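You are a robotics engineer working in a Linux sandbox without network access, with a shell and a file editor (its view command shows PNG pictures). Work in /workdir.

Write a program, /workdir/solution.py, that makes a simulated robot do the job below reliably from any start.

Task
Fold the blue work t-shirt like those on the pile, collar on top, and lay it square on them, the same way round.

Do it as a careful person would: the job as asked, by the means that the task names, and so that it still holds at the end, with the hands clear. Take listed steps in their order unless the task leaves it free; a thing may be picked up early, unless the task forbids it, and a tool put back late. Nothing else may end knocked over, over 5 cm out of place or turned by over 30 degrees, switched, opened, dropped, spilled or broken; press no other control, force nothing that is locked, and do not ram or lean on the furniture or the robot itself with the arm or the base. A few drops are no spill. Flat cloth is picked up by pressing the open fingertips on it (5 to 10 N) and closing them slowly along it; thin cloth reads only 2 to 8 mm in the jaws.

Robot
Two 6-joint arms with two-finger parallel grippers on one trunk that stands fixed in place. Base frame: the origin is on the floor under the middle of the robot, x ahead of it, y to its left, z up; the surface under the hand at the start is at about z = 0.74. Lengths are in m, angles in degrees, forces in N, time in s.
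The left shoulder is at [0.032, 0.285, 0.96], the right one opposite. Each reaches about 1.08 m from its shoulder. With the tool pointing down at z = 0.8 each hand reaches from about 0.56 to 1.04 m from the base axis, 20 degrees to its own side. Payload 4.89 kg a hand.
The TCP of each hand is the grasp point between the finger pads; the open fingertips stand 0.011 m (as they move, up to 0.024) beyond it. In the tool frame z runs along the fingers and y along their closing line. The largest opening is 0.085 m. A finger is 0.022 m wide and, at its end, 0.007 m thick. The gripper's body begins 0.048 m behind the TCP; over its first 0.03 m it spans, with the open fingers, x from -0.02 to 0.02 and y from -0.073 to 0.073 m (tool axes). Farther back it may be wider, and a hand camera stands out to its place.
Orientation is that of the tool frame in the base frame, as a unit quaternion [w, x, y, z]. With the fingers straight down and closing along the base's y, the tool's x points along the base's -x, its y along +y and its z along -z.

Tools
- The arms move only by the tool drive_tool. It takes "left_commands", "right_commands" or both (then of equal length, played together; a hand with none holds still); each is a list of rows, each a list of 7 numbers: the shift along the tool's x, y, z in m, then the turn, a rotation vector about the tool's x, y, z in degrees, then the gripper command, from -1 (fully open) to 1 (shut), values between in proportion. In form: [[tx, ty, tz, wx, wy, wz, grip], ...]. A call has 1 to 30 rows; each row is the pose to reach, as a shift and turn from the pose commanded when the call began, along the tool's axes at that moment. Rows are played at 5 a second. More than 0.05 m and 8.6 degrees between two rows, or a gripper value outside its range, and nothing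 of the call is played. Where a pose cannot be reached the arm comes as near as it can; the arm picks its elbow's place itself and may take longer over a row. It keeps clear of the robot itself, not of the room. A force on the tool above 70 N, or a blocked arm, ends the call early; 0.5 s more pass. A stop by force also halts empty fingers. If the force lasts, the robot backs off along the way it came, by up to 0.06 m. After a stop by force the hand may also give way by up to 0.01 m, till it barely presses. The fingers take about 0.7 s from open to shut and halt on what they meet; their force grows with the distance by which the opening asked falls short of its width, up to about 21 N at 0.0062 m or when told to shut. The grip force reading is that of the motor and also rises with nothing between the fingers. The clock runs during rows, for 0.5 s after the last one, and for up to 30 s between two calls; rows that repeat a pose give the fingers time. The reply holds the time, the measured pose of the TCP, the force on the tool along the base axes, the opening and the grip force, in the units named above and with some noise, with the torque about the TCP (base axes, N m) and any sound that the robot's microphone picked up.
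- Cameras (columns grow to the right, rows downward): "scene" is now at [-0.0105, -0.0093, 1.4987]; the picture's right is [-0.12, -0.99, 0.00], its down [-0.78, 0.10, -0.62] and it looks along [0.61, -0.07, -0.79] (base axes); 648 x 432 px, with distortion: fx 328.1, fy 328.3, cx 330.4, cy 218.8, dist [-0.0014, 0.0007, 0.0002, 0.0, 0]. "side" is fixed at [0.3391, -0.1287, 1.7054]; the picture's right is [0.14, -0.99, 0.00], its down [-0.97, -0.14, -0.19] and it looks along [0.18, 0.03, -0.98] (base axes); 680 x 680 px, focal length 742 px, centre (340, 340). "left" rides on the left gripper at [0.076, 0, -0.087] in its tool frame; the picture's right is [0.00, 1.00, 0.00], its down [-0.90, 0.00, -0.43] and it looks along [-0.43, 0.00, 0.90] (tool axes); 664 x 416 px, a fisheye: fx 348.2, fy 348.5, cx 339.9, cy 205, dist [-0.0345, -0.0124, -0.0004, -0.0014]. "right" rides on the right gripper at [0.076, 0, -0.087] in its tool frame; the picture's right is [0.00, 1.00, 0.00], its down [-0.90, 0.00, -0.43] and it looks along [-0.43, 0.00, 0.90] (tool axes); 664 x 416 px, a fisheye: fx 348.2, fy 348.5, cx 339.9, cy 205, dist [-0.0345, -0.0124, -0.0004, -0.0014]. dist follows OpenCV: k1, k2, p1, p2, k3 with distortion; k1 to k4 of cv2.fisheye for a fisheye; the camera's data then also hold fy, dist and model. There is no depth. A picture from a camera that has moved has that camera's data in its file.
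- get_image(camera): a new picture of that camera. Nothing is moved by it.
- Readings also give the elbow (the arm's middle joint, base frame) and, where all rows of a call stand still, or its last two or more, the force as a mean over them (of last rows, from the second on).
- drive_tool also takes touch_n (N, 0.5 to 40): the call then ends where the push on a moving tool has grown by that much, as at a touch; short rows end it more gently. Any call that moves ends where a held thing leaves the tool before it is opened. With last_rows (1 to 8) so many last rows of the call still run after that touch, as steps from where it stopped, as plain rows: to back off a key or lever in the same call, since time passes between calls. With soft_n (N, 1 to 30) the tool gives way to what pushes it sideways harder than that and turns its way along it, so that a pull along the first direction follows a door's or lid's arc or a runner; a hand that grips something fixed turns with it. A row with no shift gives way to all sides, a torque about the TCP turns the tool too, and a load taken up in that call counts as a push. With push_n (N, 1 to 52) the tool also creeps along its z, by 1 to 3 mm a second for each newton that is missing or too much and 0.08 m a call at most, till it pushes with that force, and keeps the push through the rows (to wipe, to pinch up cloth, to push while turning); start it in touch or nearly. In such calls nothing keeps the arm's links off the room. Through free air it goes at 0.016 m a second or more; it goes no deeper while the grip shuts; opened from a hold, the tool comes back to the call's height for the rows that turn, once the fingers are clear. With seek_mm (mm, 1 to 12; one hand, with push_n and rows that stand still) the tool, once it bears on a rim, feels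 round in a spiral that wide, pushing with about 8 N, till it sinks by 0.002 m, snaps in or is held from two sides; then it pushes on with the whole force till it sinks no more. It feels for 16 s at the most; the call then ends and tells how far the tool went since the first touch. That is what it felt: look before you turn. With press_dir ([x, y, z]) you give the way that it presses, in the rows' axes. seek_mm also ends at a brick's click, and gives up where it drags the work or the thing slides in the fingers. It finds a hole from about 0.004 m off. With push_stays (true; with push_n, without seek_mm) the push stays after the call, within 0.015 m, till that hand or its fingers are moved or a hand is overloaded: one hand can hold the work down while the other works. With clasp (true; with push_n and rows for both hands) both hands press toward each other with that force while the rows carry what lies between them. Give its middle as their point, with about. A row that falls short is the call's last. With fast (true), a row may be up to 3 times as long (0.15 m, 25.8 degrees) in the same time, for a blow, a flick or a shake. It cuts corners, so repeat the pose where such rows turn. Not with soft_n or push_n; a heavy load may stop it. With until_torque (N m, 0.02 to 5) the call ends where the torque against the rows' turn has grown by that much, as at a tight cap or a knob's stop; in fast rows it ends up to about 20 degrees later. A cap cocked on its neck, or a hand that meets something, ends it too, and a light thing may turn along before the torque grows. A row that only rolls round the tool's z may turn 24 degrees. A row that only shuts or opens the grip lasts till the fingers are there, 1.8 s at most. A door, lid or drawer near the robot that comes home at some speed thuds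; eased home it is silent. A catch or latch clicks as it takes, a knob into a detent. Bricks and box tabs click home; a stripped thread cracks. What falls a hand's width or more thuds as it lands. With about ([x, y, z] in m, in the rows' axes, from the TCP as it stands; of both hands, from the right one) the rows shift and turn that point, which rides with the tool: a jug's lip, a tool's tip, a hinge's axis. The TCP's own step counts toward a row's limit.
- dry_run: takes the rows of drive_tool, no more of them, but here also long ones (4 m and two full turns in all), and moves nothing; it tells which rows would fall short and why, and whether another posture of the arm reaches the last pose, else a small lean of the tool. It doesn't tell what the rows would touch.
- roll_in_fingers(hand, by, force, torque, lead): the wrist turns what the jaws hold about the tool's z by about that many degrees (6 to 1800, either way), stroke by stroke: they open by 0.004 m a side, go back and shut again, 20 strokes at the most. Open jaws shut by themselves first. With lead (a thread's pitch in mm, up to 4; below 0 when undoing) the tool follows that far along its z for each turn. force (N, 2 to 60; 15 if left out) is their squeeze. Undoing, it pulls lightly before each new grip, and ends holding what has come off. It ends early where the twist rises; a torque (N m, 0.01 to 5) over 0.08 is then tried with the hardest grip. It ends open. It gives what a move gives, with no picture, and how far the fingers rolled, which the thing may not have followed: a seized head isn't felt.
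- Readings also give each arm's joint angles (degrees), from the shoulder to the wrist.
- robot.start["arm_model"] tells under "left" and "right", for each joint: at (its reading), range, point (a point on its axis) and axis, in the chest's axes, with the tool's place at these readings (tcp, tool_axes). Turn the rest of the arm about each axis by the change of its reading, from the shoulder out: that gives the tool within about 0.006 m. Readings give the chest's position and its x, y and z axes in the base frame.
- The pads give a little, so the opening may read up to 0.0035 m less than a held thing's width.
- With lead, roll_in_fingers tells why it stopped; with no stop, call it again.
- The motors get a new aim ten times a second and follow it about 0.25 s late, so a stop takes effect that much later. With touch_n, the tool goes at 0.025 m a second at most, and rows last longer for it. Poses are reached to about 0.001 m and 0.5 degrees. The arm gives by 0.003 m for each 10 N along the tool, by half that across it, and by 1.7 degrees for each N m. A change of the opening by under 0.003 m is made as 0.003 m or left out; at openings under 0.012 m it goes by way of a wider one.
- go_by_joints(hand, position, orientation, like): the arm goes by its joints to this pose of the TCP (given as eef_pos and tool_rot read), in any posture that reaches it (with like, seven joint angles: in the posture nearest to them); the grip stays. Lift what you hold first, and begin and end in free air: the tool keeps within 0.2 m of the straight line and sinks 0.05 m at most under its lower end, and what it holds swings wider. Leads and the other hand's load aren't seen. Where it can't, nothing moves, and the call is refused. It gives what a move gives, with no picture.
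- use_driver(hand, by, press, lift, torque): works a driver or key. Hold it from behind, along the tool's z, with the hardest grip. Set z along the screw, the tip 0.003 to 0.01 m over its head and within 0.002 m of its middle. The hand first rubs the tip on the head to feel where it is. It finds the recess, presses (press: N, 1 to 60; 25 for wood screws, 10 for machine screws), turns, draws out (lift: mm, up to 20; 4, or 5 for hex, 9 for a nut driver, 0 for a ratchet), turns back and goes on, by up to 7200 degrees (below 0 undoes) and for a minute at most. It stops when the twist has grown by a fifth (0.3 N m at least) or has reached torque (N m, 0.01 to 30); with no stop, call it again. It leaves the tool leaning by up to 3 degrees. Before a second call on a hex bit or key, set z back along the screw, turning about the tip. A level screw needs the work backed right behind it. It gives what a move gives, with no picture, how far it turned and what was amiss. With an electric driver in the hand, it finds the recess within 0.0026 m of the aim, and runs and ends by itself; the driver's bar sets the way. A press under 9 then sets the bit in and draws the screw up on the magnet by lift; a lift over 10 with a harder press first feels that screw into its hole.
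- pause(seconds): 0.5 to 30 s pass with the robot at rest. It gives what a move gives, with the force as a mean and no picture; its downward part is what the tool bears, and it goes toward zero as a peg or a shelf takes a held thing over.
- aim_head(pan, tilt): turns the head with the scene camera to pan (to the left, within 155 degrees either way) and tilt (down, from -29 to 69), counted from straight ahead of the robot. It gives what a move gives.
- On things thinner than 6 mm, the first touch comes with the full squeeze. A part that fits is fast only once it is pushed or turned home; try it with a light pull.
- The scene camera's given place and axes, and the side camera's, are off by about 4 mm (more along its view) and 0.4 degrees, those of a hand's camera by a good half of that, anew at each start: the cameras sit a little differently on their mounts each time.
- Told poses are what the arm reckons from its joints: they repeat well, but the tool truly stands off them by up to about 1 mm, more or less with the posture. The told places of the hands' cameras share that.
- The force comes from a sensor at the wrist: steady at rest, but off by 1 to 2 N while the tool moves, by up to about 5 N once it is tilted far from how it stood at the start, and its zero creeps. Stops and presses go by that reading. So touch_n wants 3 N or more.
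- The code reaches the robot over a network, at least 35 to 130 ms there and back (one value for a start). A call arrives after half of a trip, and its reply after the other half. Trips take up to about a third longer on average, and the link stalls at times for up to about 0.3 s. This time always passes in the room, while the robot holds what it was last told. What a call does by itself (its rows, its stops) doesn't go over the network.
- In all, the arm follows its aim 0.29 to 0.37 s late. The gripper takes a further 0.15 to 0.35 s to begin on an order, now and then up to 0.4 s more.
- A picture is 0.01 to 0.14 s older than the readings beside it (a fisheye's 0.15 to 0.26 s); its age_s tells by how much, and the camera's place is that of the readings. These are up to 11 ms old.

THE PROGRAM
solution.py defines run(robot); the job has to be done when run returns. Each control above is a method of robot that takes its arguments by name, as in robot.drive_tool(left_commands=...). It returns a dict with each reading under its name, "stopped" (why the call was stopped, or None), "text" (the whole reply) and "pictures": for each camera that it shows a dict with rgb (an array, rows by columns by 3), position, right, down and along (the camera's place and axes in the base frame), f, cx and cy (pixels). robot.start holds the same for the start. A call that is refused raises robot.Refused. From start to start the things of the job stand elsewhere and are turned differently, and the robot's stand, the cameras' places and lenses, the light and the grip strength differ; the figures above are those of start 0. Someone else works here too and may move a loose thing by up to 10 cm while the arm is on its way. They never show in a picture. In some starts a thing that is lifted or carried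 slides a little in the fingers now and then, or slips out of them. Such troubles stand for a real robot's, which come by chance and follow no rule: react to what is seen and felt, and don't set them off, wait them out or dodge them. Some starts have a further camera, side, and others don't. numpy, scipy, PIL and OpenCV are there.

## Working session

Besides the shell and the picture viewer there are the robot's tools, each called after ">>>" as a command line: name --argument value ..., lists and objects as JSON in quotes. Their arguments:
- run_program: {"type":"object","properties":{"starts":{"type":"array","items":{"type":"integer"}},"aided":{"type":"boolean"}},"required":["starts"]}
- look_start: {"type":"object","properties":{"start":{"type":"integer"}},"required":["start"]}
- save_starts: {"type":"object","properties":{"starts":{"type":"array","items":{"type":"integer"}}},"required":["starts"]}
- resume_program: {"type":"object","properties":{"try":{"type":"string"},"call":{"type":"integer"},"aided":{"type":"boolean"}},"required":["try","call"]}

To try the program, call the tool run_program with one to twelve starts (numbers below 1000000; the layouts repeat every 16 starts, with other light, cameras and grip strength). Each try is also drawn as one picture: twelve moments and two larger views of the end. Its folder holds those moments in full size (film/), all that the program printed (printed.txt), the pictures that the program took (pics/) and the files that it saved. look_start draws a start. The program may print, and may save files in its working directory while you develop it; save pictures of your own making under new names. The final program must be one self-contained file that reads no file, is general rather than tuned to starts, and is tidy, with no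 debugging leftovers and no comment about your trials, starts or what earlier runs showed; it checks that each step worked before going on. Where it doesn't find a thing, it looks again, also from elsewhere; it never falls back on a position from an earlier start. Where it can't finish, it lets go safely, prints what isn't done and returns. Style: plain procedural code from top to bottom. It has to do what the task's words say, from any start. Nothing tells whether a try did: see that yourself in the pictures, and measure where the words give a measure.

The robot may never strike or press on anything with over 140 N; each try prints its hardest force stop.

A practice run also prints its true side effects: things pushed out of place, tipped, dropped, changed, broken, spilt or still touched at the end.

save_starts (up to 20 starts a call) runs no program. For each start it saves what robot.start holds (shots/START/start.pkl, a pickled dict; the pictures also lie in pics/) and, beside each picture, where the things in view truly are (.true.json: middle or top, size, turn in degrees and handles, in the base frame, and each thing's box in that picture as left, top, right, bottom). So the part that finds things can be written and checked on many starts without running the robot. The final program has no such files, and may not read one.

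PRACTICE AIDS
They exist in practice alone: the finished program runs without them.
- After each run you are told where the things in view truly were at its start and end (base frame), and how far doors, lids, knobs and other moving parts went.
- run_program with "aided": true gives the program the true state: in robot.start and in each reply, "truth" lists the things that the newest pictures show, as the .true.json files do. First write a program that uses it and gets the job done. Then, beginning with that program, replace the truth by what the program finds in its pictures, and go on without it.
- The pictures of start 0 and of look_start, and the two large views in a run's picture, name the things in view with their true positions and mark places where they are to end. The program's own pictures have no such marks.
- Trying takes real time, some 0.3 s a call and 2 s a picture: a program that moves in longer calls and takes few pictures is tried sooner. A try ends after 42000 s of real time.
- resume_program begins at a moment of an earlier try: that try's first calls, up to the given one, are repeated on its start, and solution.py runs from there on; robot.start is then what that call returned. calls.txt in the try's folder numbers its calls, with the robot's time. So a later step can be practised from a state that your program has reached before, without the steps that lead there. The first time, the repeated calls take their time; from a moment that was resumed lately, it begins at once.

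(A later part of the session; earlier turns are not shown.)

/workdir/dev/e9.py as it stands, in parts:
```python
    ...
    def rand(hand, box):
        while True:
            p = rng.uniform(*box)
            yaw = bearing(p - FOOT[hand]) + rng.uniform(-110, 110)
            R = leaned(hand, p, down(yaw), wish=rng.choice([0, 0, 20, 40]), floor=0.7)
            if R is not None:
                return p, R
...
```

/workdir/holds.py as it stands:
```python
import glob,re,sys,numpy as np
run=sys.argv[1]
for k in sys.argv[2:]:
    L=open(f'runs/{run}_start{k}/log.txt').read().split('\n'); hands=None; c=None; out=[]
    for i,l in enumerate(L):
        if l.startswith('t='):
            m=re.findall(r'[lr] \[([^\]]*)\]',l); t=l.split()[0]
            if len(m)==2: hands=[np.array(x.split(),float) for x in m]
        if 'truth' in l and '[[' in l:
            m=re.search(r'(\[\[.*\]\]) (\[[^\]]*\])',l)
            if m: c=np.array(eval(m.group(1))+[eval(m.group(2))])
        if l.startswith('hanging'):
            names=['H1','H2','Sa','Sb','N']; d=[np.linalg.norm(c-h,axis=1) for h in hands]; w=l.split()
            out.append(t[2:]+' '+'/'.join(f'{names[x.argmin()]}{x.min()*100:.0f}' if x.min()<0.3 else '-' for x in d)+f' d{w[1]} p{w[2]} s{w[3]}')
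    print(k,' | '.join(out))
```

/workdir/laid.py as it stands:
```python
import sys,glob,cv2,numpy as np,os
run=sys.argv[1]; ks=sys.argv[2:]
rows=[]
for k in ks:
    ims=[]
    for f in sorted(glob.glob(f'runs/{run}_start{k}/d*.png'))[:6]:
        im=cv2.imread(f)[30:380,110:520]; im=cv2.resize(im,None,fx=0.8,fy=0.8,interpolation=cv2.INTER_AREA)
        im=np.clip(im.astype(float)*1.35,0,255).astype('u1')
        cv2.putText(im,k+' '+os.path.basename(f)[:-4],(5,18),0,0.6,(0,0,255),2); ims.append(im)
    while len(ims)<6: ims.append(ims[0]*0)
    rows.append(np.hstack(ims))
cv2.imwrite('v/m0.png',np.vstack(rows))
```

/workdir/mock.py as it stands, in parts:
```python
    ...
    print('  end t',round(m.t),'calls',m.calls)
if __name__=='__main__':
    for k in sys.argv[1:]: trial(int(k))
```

```bash
cd /workdir && python3 holds.py 013 0 1 2 3 5 6 7 8 9 11 13 14; python3 laid.py 013 0 1 2 3 5 6; cp v/m0.png v/m1.png; python3 laid.py 013 7 8 9 11 13 14
```

```text
0 23.9 H210/- d0.712 p0 s0.0 | 44.1 H212/N8 d0.392 p0 s0.675 | 65.2 Sa3/N6 d0.66 p0 s0.44 | 91.4 Sa3/H22 d0.628 p228 s0.545 | 122.7 H14/- d0.76 p176 s0.0 | 143.4 H17/N10 d0.376 p0 s0.72 | 164.9 H24/N10 d0.484 p0 s0.589 | 180.8 H25/- d0.748 p0 s0.0 | 200.8 H25/Sb14 d0.428 p0 s0.727
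1 22.4 -/H211 d0.732 p0 s0.0 | 41.1 Sb14/H214 d0.424 p0 s0.683 | 62.2 Sb13/Sa3 d0.512 p0 s0.543 | 86.2 Sb14/H18 d0.576 p0 s0.413 | 116.0 -/H27 d0.696 p0 s0.0 | 135.8 Sb6/H27 d0.332 p0 s0.663 | 156.2 Sb7/H13 d0.604 p0 s0.519 | 178.4 Sb6/Sa7 d0.536 p0 s0.535
2 20.1 H211/- d0.736 p0 s0.0 | 37.8 H212/N4 d0.352 p0 s0.656 | 58.5 Sa3/N4 d0.628 p0 s0.411 | 81.1 Sa3/H22 d0.66 p177 s0.532 | 108.1 Sb17/H13 d0.528 p0 s0.585 | 134.9 Sa19/H25 d0.516 p191 s0.61 | 162.0 H16/- d0.732 p0 s0.0 | 183.3 H16/Sa3 d0.44 p0 s0.762
3 26.4 -/H28 d0.716 p0 s0.0 | 47.6 Sb18/H213 d0.428 p0 s0.671 | 70.1 Sb16/Sa2 d0.552 p1 s0.501 | 90.5 Sb17/H16 d0.456 p0 s0.523 | 118.0 -/H23 d0.748 p0 s0.0 | 137.6 N15/H23 d0.42 p0 s0.742 | 158.7 N14/H13 d0.4 p0 s0.602 | 180.0 H25/H13 d0.704 p255 s0.342
5 20.5 H213/- d0.752 p0 s0.0 | 39.3 H213/N7 d0.376 p0 s0.681 | 60.3 Sa3/N6 d0.644 p0 s0.433 | 80.0 Sa3/H22 d0.62 p113 s0.553 | 113.3 H12/- d0.756 p93 s0.0 | 135.1 H12/- d0.74 p0 s0.0 | 154.4 H12/N10 d0.436 p0 s0.695 | 175.8 H21/N10 d0.428 p0 s0.643
6 28.8 -/H210 d0.7 p40 s0.0 | 48.0 Sb14/H213 d0.428 p0 s0.671 | 69.5 Sb12/Sa3 d0.5 p0 s0.534 | 93.9 Sb12/H13 d0.56 p0 s0.432 | 121.9 -/H211 d0.604 p0 s0.0 | 140.8 N9/H211 d0.388 p0 s0.583 | 161.1 N8/Sa3 d0.592 p188 s0.438 | 182.2 N8/H19 d0.428 p0 s0.488
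7 36.8 -/H212 d0.748 p0 s0.0 | 55.8 Sb12/H214 d0.428 p0 s0.678 | 77.5 Sb11/Sa6 d0.564 p0 s0.503 | 97.9 Sb11/H15 d0.468 p0 s0.477 | 126.8 -/H23 d0.78 p0 s0.0 | 147.1 N11/H23 d0.372 p0 s0.744 | 170.7 N11/H19 d0.468 p0 s0.609 | 192.6 H28/H17 d0.656 p126 s0.43
8 21.9 H211/- d0.628 p0 s0.0 | 43.8 H213/N5 d0.348 p0 s0.652 | 60.3 -/N3 d0.684 p0 s0.0 | 80.0 H212/N5 d0.348 p0 s0.657 | 102.4 H211/H13 d0.692 p146 s0.306 | 123.1 N7/H13 d0.352 p0 s0.725 | 144.6 N7/H24 d0.42 p0 s0.638 | 168.5 H13/H23 d0.684 p0 s0.385
9 22.4 Sa4/- d0.752 p0 s0.0 | 40.3 Sa4/Sb3 d0.288 p0 s0.665 | 59.9 H13/Sb3 d0.572 p232 s0.546 | 81.0 H14/H24 d0.608 p0 s0.466 | 113.3 Sa10/- d0.68 p0 s0.0 | 132.8 Sa10/H13 d0.468 p216 s0.659 | 153.2 Sb2/H13 d0.572 p0 s0.536 | 175.1 Sb2/Sa17 d0.544 p0 s0.5
11 20.3 -/H210 d0.616 p19 s0.0 | 39.0 N2/H214 d0.324 p60 s0.556 | 60.3 N2/Sb4 d0.576 p0 s0.377 | 80.2 N2/H211 d0.456 p32 s0.491 | 115.9 -/H112 d0.744 p1 s0.0 | 134.4 N8/H112 d0.32 p0 s0.66
13 22.2 Sa4/- d0.716 p0 s0.0 | 41.8 H216/Sb4 d0.516 p290 s0.672 | 62.7 Sa3/Sb4 d0.528 p0 s0.588 | 86.2 Sa3/H23 d0.632 p211 s0.465 | 114.2 Sb16/H14 d0.524 p0 s0.581 | 143.1 Sa19/H24 d0.496 p150 s0.598 | 174.4 H15/- d0.74 p0 s0.0 | 195.8 H15/Sa3 d0.468 p0 s0.721
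14 23.1 -/Sa3 d0.68 p0 s0.0 | 42.2 N15/H214 d0.404 p0 s0.663 | 62.5 N13/Sa3 d0.56 p0 s0.471 | 82.8 N12/H121 d0.372 p0 s0.514 | 108.5 -/H23 d0.66 p0 s0.0 | 128.3 N3/H24 d0.344 p0 s0.652 | 149.7 N3/Sa3 d0.632 p174 s0.378 | 171.1 N3/H116 d0.38 p0 s0.502
```

View /workdir/v/m1.png

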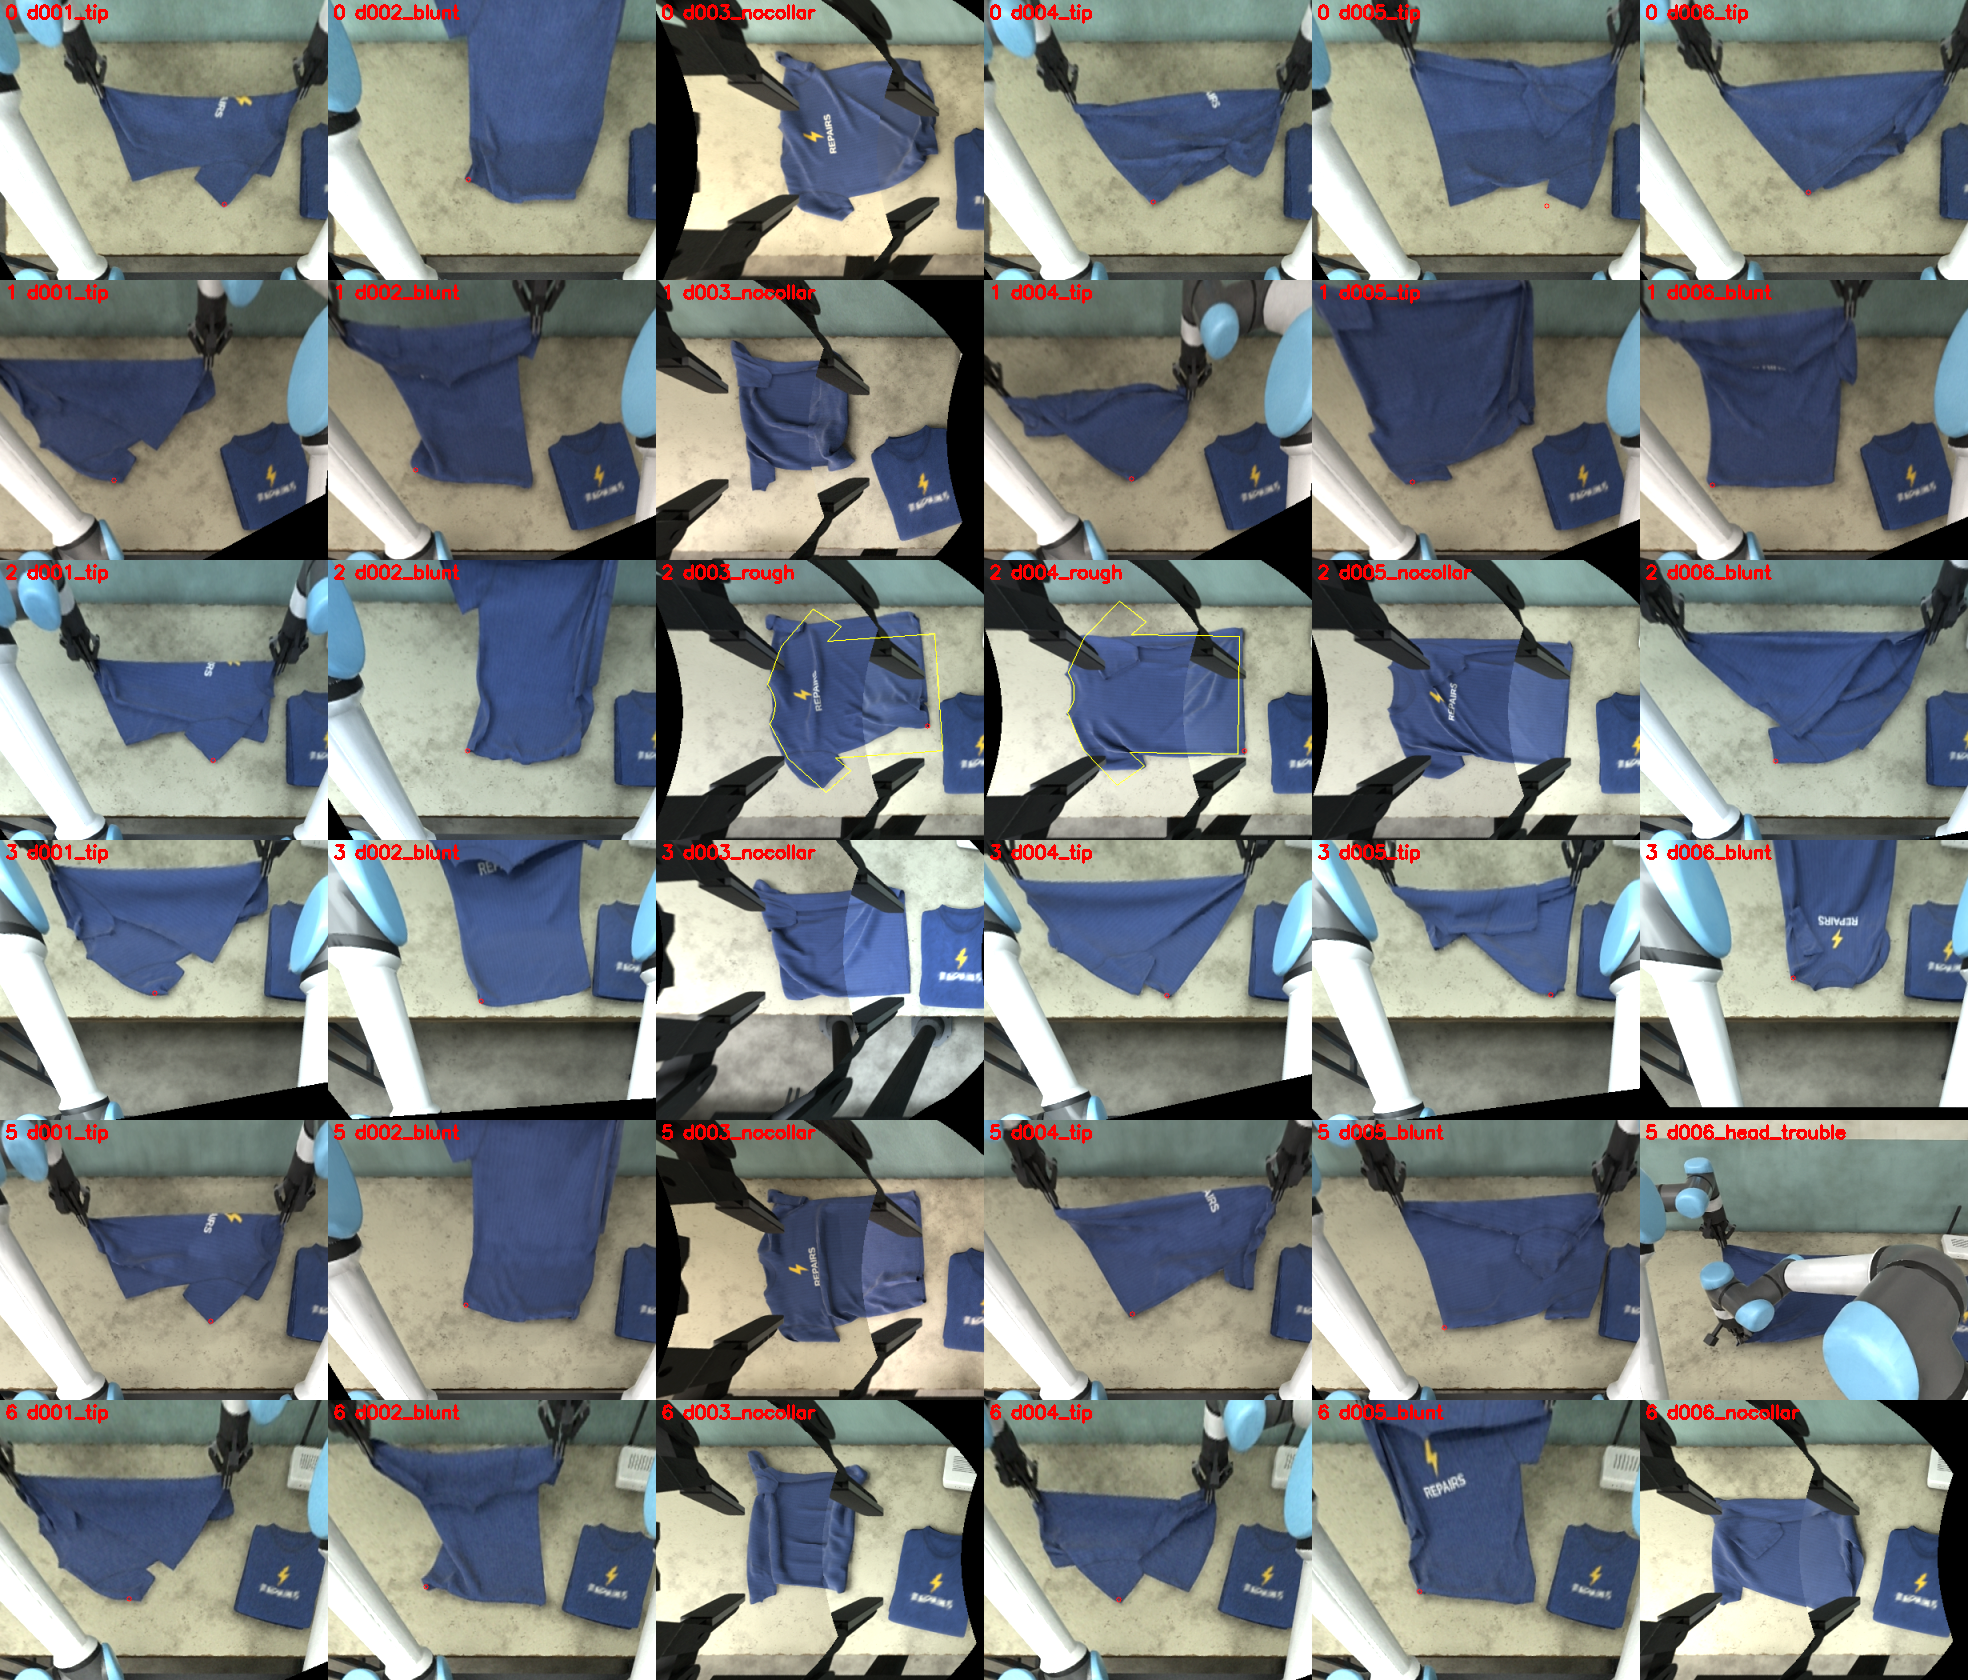

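View /workdir/v/m0.png

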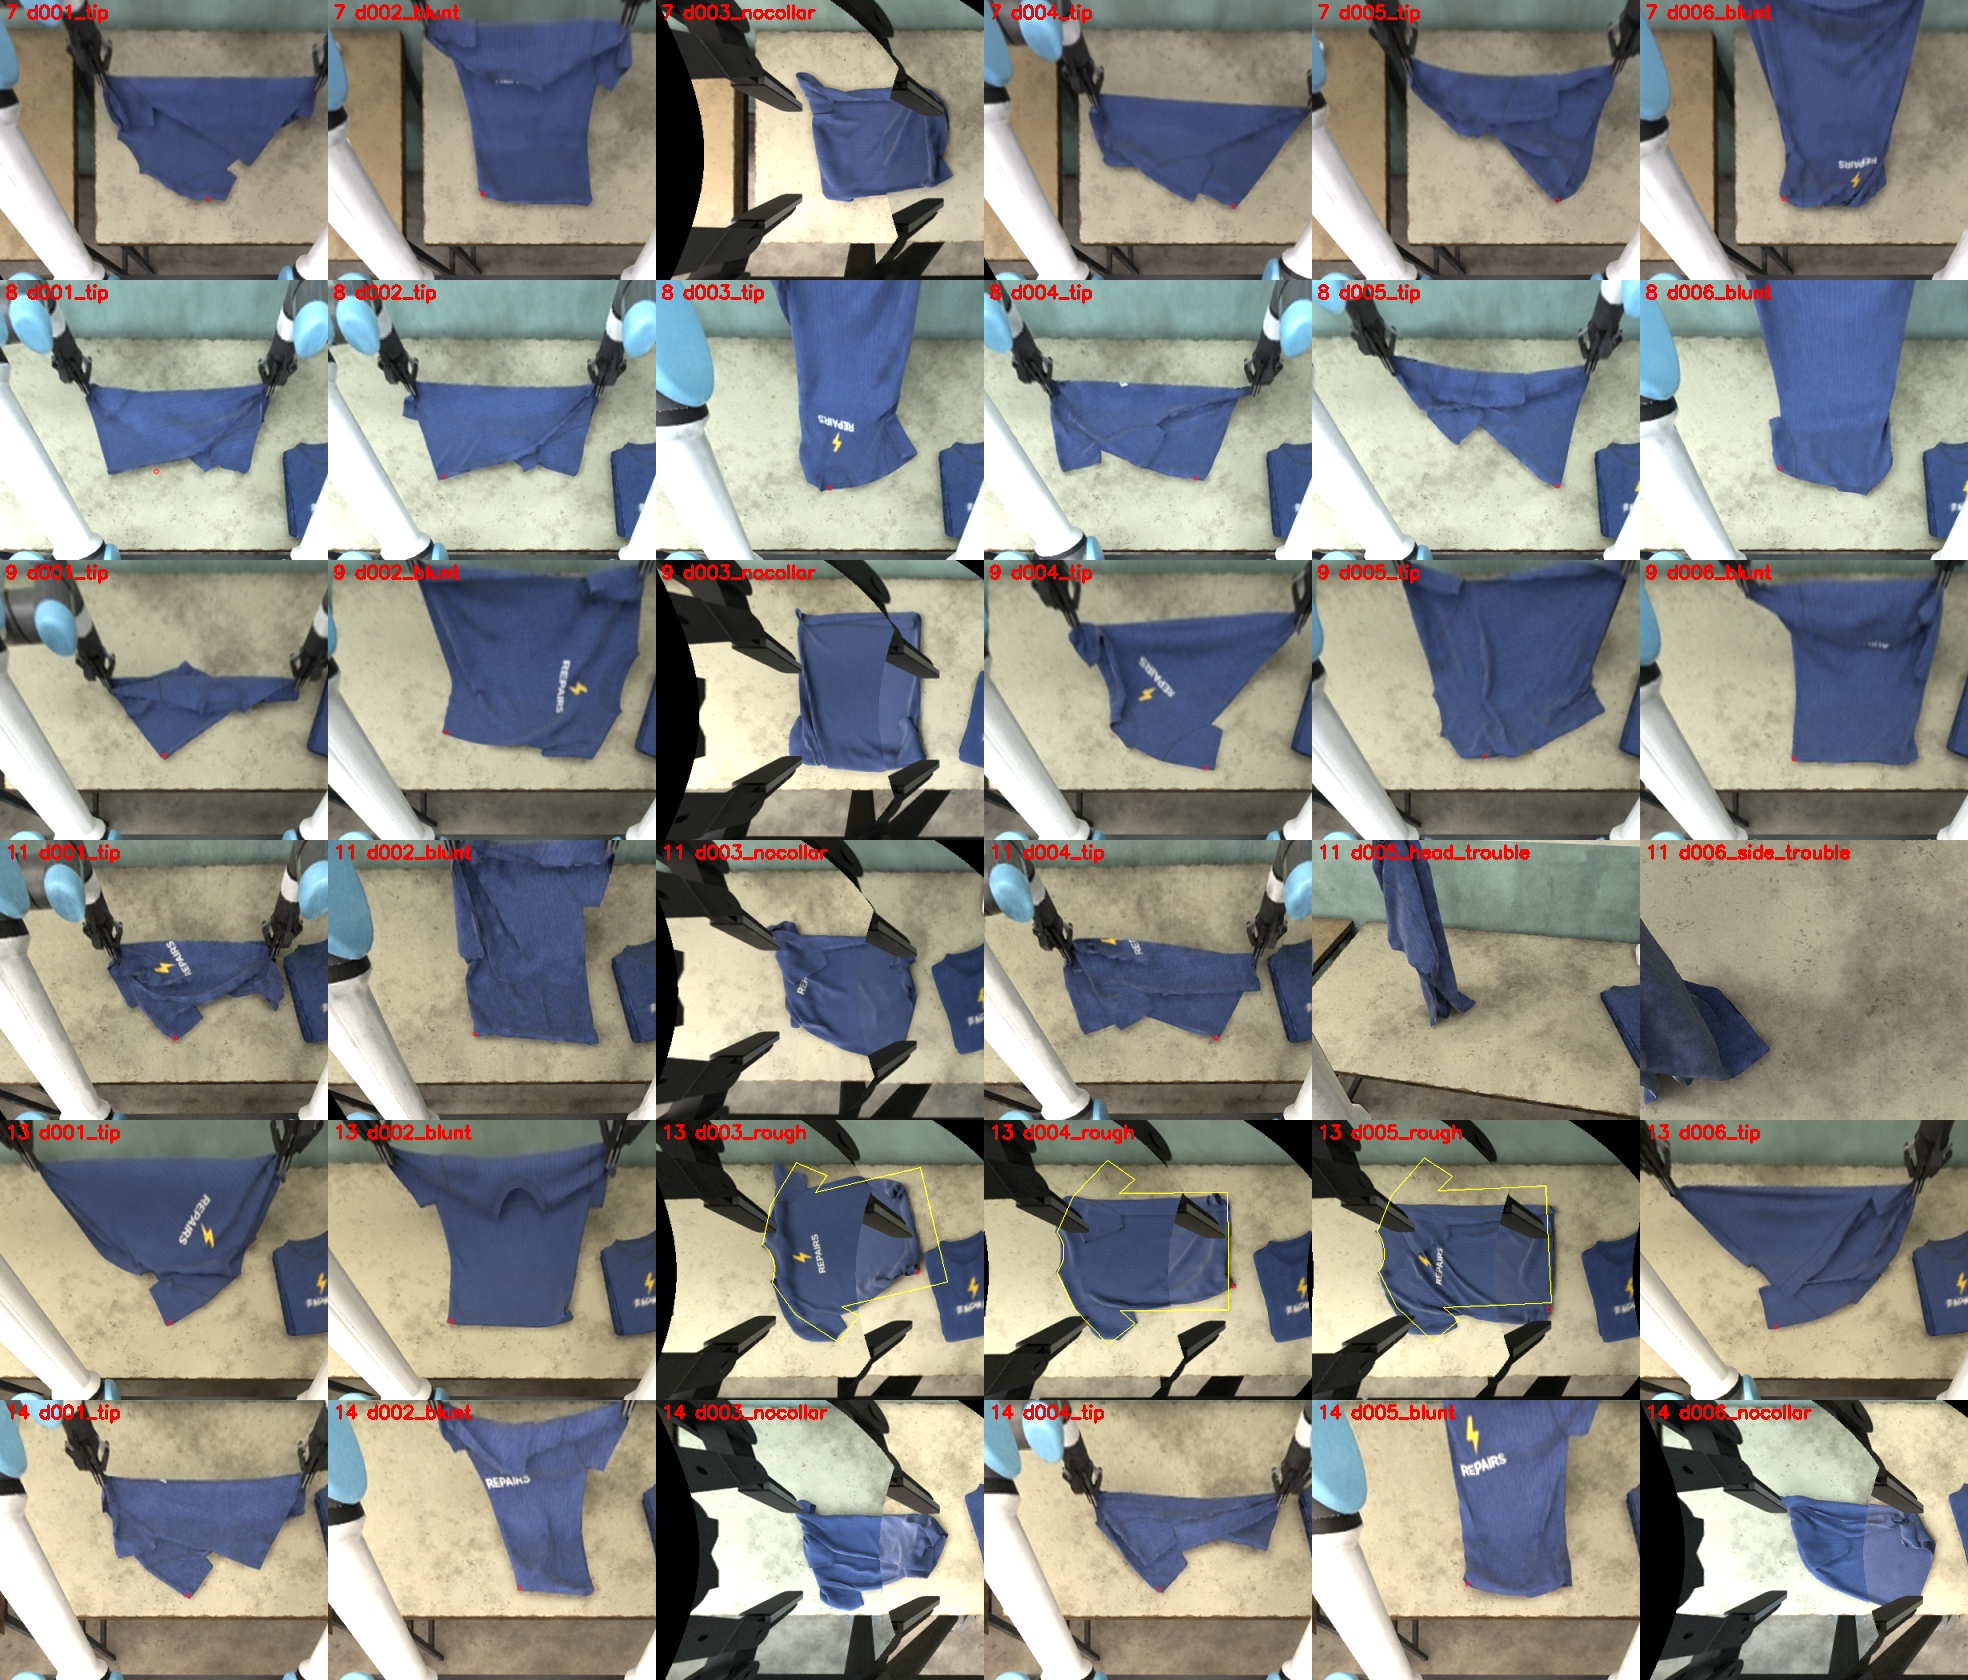

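```bash
which gcc cc g++ clang tcc as ld rustc go gfortran node java make cmake luajit 2>/dev/null; python3 -V; python3 -m pip list 2>/dev/null; nproc; lscpu | grep -i "model name\|flags" | cut -c1-1500; free -g
```

```text
Python 3.13.15
2
               total        used        free      shared  buff/cache   available
Mem:               3           0           3           0           0           3
Swap:              0           0           0bash: lscpu: command not found
```

```bash
mkdir -p /workdir/sim && cd /workdir/sim && cat > jit.py <<'EOF'
"""Tiny Python-subset -> x86-64 compiler. Types: int, and float4 (scalars are broadcast). All variables are static."""
import ast, inspect, ctypes, mmap, struct, textwrap, numpy as np
IR=[0,1,2,6,7,8,9,10,11]
class Module:
    def __init__(s,env):
        s.env=env; raw=np.zeros(1<<18,'u1'); o=(-raw.ctypes.data)%64; s.data=raw[o:o+(1<<17)]; s.top=0
        s.code=bytearray(); s.consts={}; s.funcs={}; s.mem=mmap.mmap(-1,1<<20,prot=7)
        s.base=ctypes.addressof(ctypes.c_char.from_buffer(s.mem))
    def slot(s): s.top+=16; return s.top-16
    def const(s,key,b):
        if key not in s.consts:
            k=s.consts[key]=s.slot(); s.data[k:k+len(b)]=np.frombuffer(b,'u1')
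        return s.consts[key]
    def fconst(s,v):
        v=tuple(map(float,v)) if isinstance(v,tuple) else (float(v),)*4
        return s.const(('f',v),struct.pack('4f',*v))
    def op(s,opc,reg,rm,pre=b'',w=0,imm=b''):
        if isinstance(rm,int): b=rm; tail=bytes([0xC0|(reg&7)<<3|rm&7])
        elif rm[0]=='s': b=3; tail=bytes([0x80|(reg&7)<<3|3])+struct.pack('i',rm[1])
        else: b=rm[1]; tail=bytes([(reg&7)<<3|b&7])
        rex=0x40|w<<3|(reg>>3)<<2|b>>3
        s.code+=pre+(bytes([rex]) if rex!=0x40 else b'')+bytes(opc)+tail+imm
    def kind(s,a): return 'I' if a.dtype==np.int32 else 'V' if a.ndim==2 and a.shape[1]==4 else 'F'
    def typ(s,n):
        if isinstance(n,ast.Constant): return 'i' if isinstance(n.value,int) else 'f'
        if isinstance(n,ast.Name):
            if n.id in s.vars: return s.vars[n.id][0]
            return 'i' if isinstance(s.env[n.id],(int,np.integer)) else 'f'
        if isinstance(n,ast.Subscript): return 'i' if s.kind(s.env[n.value.id])=='I' else 'f'
        if isinstance(n,ast.BinOp): return 'i' if s.typ(n.left)==s.typ(n.right)=='i' else 'f'
        if isinstance(n,ast.UnaryOp): return s.typ(n.operand)
        if isinstance(n,ast.Call): return 'i' if n.func.id in('int','less') else 'f'
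        return 'f'
    def addr(s,n,k):
        a=s.env[n.value.id]; assert a.flags.c_contiguous and a.dtype in(np.int32,np.float32),n.value.id
        s.gi(n.slice,k,s.fr); r=IR[k]
        s.op([0xC1],4,r,w=1,imm=bytes([4 if s.kind(a)=='V' else 2]))
        s.op([0x03],r,('s',s.const(('a',n.value.id),struct.pack('Q',a.ctypes.data))),w=1); return ('p',r)
    def gi(s,n,k,x=0):
        r=IR[k]; assert s.typ(n)=='i',ast.unparse(n)
        if isinstance(n,ast.Name) and n.id in s.vars: s.op([0x8B],r,('s',s.vars[n.id][1]),w=1)
        elif isinstance(n,(ast.Constant,ast.Name)): s.op([0xC7],0,r,w=1,imm=struct.pack('i',n.value if isinstance(n,ast.Constant) else s.env[n.id]))
        elif isinstance(n,ast.Subscript): s.op([0x63],r,s.addr(n,k),w=1)
        elif isinstance(n,ast.UnaryOp): s.gi(n.operand,k,x); s.op([0xF7],3,r,w=1)
        elif isinstance(n,ast.BinOp):
            s.gi(n.left,k,x); s.gi(n.right,k+1,x)
            s.op({ast.Add:[3],ast.Sub:[0x2B],ast.Mult:[15,0xAF],ast.BitAnd:[0x23],ast.BitOr:[0x0B]}[type(n.op)],r,IR[k+1],w=1)
        elif n.func.id=='int': s.gf(n.args[0],x,k); s.op([15,0x2C],r,x,b'\xf3',1)
        else:
            s.gf(n.args[0],x,k); s.op([15,0xC2],x,s.operand(n.args[1],x+1,k),imm=b'\1'); s.op([15,0x50],r,x)
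    def operand(s,n,x,k):
        if isinstance(n,ast.Constant): return ('s',s.fconst(n.value))
        if isinstance(n,ast.Name):
            if n.id not in s.vars: return ('s',s.fconst(s.env[n.id]))
            if s.vars[n.id][0]=='f': return ('s',s.vars[n.id][1])
        s.gf(n,x,k); return x
    def shuf(s,d,src,m): s.op([15,0x70],d,src,b'\x66',imm=bytes([m]))
    def gf(s,n,x,k=0):
        assert x<14; s.fr=x
        if isinstance(n,ast.Constant) or (isinstance(n,ast.Name) and (n.id not in s.vars or s.typ(n)=='f')): s.op([15,0x28],x,s.operand(n,x,k))
        elif s.typ(n)=='i': s.gi(n,k,x); s.op([15,0x57],x,x); s.op([15,0x2A],x,IR[k],b'\xf3',1); s.shuf(x,x,0)
        elif isinstance(n,ast.Subscript):
            a=s.addr(n,k)
            if s.kind(s.env[n.value.id])=='V': s.op([15,0x10],x,a)
            else: s.op([15,0x10],x,a,b'\xf3'); s.shuf(x,x,0)
        elif isinstance(n,ast.Attribute): s.shuf(x,s.operand(n.value,x,k),0x55*'xyzw'.index(n.attr))
        elif isinstance(n,ast.UnaryOp): s.gf(n.operand,x,k); s.op([15,0x59],x,('s',s.fconst(-1)))
        elif isinstance(n,ast.BinOp):
            s.gf(n.left,x,k); s.op([15,{ast.Add:0x58,ast.Sub:0x5C,ast.Mult:0x59,ast.Div:0x5E}[type(n.op)]],x,s.operand(n.right,x+1,k))
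        else:
            f=n.func.id; s.gf(n.args[0],x,k)
            if f=='sqrt': s.op([15,0x51],x,x)
            elif f=='abs': s.op([15,0x54],x,('s',s.const('abs',b'\xff\xff\xff\x7f'*4)))
            elif f in('min','max'):
                for a in n.args[1:]: s.op([15,0x5D if f=='min' else 0x5F],x,s.operand(a,x+1,k))
            elif f=='dot':
                s.op([15,0x59],x,s.operand(n.args[1],x+1,k))
                for m in(0xB1,0x4E): s.shuf(x+1,x,m); s.op([15,0x58],x,x+1)
            elif f=='cross':
                s.gf(n.args[1],x+1,k); s.shuf(x+2,x,0xC9); s.op([15,0x59],x+2,x+1); s.shuf(x+1,x+1,0xC9); s.op([15,0x59],x,x+1); s.op([15,0x5C],x,x+2); s.shuf(x,x,0xC9)
            else: raise SyntaxError(f)
    def jump(s,cc=None):
        s.code+=(b'\xe9' if cc is None else bytes([15,0x80|cc]))+b'\0\0\0\0'; return len(s.code)
    def land(s,js,to=None):
        for j in js: s.code[j-4:j]=struct.pack('i',(len(s.code) if to is None else to)-j)
    def cond(s,n):
        """falls through if true; returns the jumps taken if false"""
        if isinstance(n,ast.BoolOp):
            if isinstance(n.op,ast.And): return [j for v in n.values for j in s.cond(v)]
            ok=[]
            for v in n.values[:-1]: no=s.cond(v); ok.append(s.jump()); s.land(no)
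            no=s.cond(n.values[-1]); s.land(ok); return no
        a,b,o=n.left,n.comparators[0],type(n.ops[0]); s.fr=0
        if s.typ(a)==s.typ(b)=='i':
            s.gi(a,0); s.gi(b,1); s.op([0x3B],0,1,w=1); return [s.jump({ast.Lt:13,ast.LtE:15,ast.Gt:14,ast.GtE:12,ast.Eq:5,ast.NotEq:4}[o])]
        if o in(ast.Lt,ast.LtE): a,b=b,a
        s.gf(a,0); s.op([15,0x2F],0,s.operand(b,1,0)); return [s.jump(6 if o in(ast.Lt,ast.Gt) else 2)]
    def var(s,name,t):
        if name not in s.vars: s.vars[name]=(t,s.slot())
        return s.vars[name]
    def put(s,v,value):
        s.fr=0
        if v[0]=='i': s.gi(value,0); s.op([0x89],0,('s',v[1]),w=1)
        else: s.gf(value,0); s.op([15,0x29],0,('s',v[1]))
    def assign(s,t,value):
        if isinstance(t,ast.Name): return s.put(s.var(t.id,s.typ(value)),value)
        kd=s.kind(s.env[t.value.id]); s.fr=0
        if kd=='I': s.gi(value,0); s.op([0x89],0,s.addr(t,1))
        else: s.gf(value,0); s.fr=1; s.op([15,0x11],0,s.addr(t,0),b'' if kd=='V' else b'\xf3')
    def block(s,body):
        for n in body:
            if isinstance(n,ast.Assign): s.assign(n.targets[0],n.value)
            elif isinstance(n,ast.AugAssign): s.assign(n.target,ast.BinOp(n.target,n.op,n.value))
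            elif isinstance(n,ast.If):
                no=s.cond(n.test); s.block(n.body)
                if n.orelse: j=s.jump(); s.land(no); s.block(n.orelse); s.land([j])
                else: s.land(no)
            elif isinstance(n,ast.For):
                a=n.iter.args; lo,hi=(ast.Constant(0),a[0]) if len(a)==1 else a
                v=s.var(n.target.id,'i'); e=('i',s.slot()); s.put(v,lo); s.put(e,hi); top=len(s.code)
                s.op([0x8B],0,('s',v[1]),w=1); s.op([0x3B],0,('s',e[1]),w=1); s.loops.append(([s.jump(13)],[]))
                s.block(n.body); br,co=s.loops.pop(); s.land(co); s.op([0xFF],0,('s',v[1]),w=1); s.land([s.jump()],top); s.land(br)
            elif isinstance(n,ast.Break): s.loops[-1][0].append(s.jump())
            elif isinstance(n,ast.Continue): s.loops[-1][1].append(s.jump())
            elif isinstance(n,ast.Return): s.code+=b'\xc3'
            elif isinstance(n,ast.Expr):
                at,ps=s.funcs[n.value.func.id]
                for p,a in zip(ps,n.value.args,strict=True): s.put(p,a)
                s.code+=b'\xe8\0\0\0\0'; s.land([len(s.code)],at)
            else: raise SyntaxError(ast.unparse(n))
    def compile(s,src):
        out={}
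        for f in ast.parse(src).body:
            s.vars={}; s.loops=[]; ps=[s.var(a.arg,'f' if a.annotation else 'i') for a in f.args.args]
            at=len(s.code); s.funcs[f.name]=(at,ps); s.block(f.body); s.code+=b'\xc3'
            entry=len(s.code)   # push rbx; flush denormals; call; restore
            s.code+=b'\x53\x48\xbb'+struct.pack('Q',s.data.ctypes.data); k=s.const('csr',b'\0'*4)
            s.op([15,0xAE],3,('s',k)); s.op([15,0xAE],2,('s',s.const('ftz',struct.pack('I',0x9FC0))))
            s.code+=b'\xe8\0\0\0\0'; s.land([len(s.code)],at); s.op([15,0xAE],2,('s',k)); s.code+=b'\x5b\xc3'
            def make(c,ps):
                iv=s.data.view('i8')
                def call(*a):
                    for p,v in zip(ps,a): iv[p[1]//8]=v
                    c()
                return call
            out[f.name]=make(ctypes.CFUNCTYPE(None)(s.base+entry),ps)
        s.mem[:len(s.code)]=bytes(s.code)
        return out
if __name__=='__main__':
    X=np.random.rand(5,4).astype('f4'); X[:,3]=0; O=np.zeros((5,4),'f4'); I=np.zeros(4,'i4'); F=np.zeros(3,'f4')
    m=Module(dict(X=X,O=O,I=I,F=F,E=(1,0,0,0))); f=m.compile('''
def g(k,v:f):
    O[k]=v*2-E
def t(n):
    O[0]=cross(X[0],X[1])
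    F[1]=dot(X[0],X[1])+n
    g(n-2,X[2].y)
    for i in range(n):
        if i==1 or X[i].x>2.0: continue
        I[0]+=i+int(X[i].x*100)
    I[1]=less(X[0],X[1])&7
''')
    f['t'](4); print(O[0],np.cross(X[0,:3],X[1,:3]),F,X[0]@X[1]+4,O[2],X[2,1]*2,I,5+(X[[0,2,3],0]*100).astype(int).sum(),X[0]<X[1])
EOF
python3 jit.py
```

```text
[ 0.09953508  0.23420972 -0.10503556  0.        ] [ 0.09953508  0.23420972 -0.10503556] [0.       4.916354 0.      ] 4.916354 [-0.12440461  0.8755954   0.8755954   0.8755954 ] 0.8755954 [126   5   0   0] 126 [ True False  True False]
```

```bash
cd /workdir && ls runs/013_start13/pics | head -80 | tr '\n' ' '; sed -n 1,200p runs/013_start13/calls.txt | cut -c1-200 | sed -n 20,50p
```

```text
000_left.json 000_left.png 000_right.json 000_right.png 000_scene.json 000_scene.png 000_side.json 000_side.png 003_scene.json 003_scene.png 005_scene.json 005_scene.png 006_right.json 006_right.png 008_scene.json 008_scene.png 010_left.json 010_left.png 013_left.json 013_left.png 020_scene.json 020_scene.png 023_scene.json 023_scene.png 025_right.json 025_right.png 034_scene.json 034_scene.png 037_scene.json 037_scene.png 040_left.json 040_left.png 049_scene.json 049_scene.png 053_scene.json 053_scene.png 057_right.json 057_right.png 065_scene.json 065_scene.png 071_left.json 071_left.png 072_right.json 072_right.png 075_left.json 075_left.png 076_right.json 076_right.png 083_scene.json 083_scene.png 088_left.json 088_left.png 089_right.json 089_right.png 092_left.json 092_left.png 093_right.json 093_right.png 102_scene.json 102_scene.png 107_left.json 107_left.png 108_right.json 108_right.png 110_left.json 110_left.png 111_right.json 111_right.png 113_scene.json 113_scene.png 115_left.json 115_left.png 117_left.json 117_left.png 123_scene.json 123_scene.png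 126_scene.json 126_scene.png 128_right.json 128_right.png 20 28.4 s aim_head
21 28.6 s get_image
22 31.4 s drive_tool
23 31.6 s get_image
24 33.4 s drive_tool
25 35.1 s drive_tool
26 38.5 s drive_tool
27 40.8 s drive_tool
28 41.8 s drive_tool
29 43.1 s aim_head
30 43.3 s get_image
31 46.4 s drive_tool
32 47.8 s aim_head
33 47.9 s get_image
34 49.7 s drive_tool
35 52.1 s drive_tool
36 52.3 s get_image
37 54.1 s drive_tool
38 56.1 s drive_tool
39 59.0 s drive_tool
40 61.8 s drive_tool
41 62.7 s drive_tool
42 64.0 s aim_head
43 64.2 s get_image
44 68.2 s drive_tool
45 69.5 s aim_head
46 69.6 s get_image
47 72.2 s drive_tool
48 74.9 s drive_tool
49 75.1 s get_image
50 76.9 s drive_tool
```

```bash
cd /workdir && cat mont.py; d=runs/013_start13/pics; python3 mont.py 3 660 $d/020_scene.png $d/034_scene.png $d/049_scene.png $d/065_scene.png $d/071_left.png $d/072_right.png $d/083_scene.png $d/088_left.png $d/089_right.png $d/102_scene.png $d/107_left.png $d/108_right.png
```

```text
import sys,glob,cv2,numpy as np,os
def mont(files,out,cols=3,w=640):
    ims=[]
    for f in files:
        im=cv2.imread(f); s=w/im.shape[1]; im=cv2.resize(im,None,fx=s,fy=s,interpolation=cv2.INTER_AREA if s<1 else cv2.INTER_CUBIC)
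        cv2.putText(im,os.path.basename(f)[:-4],(5,18),0,0.6,(0,0,255),2); ims.append(im)
    rows=[]
    for a in range(0,len(ims),cols):
        r=ims[a:a+cols]; h=max(i.shape[0] for i in r)
        row=np.zeros((h,w*cols,3),'u1')
        for k,i in enumerate(r): row[:i.shape[0],k*w:k*w+i.shape[1]]=i[:,:w]
        rows.append(row)
    cv2.imwrite(out,np.vstack(rows))
if __name__=='__main__':
    cols=int(sys.argv[1]); w=int(sys.argv[2]); mont(sys.argv[3:],'v/m0.png',cols,w)
```

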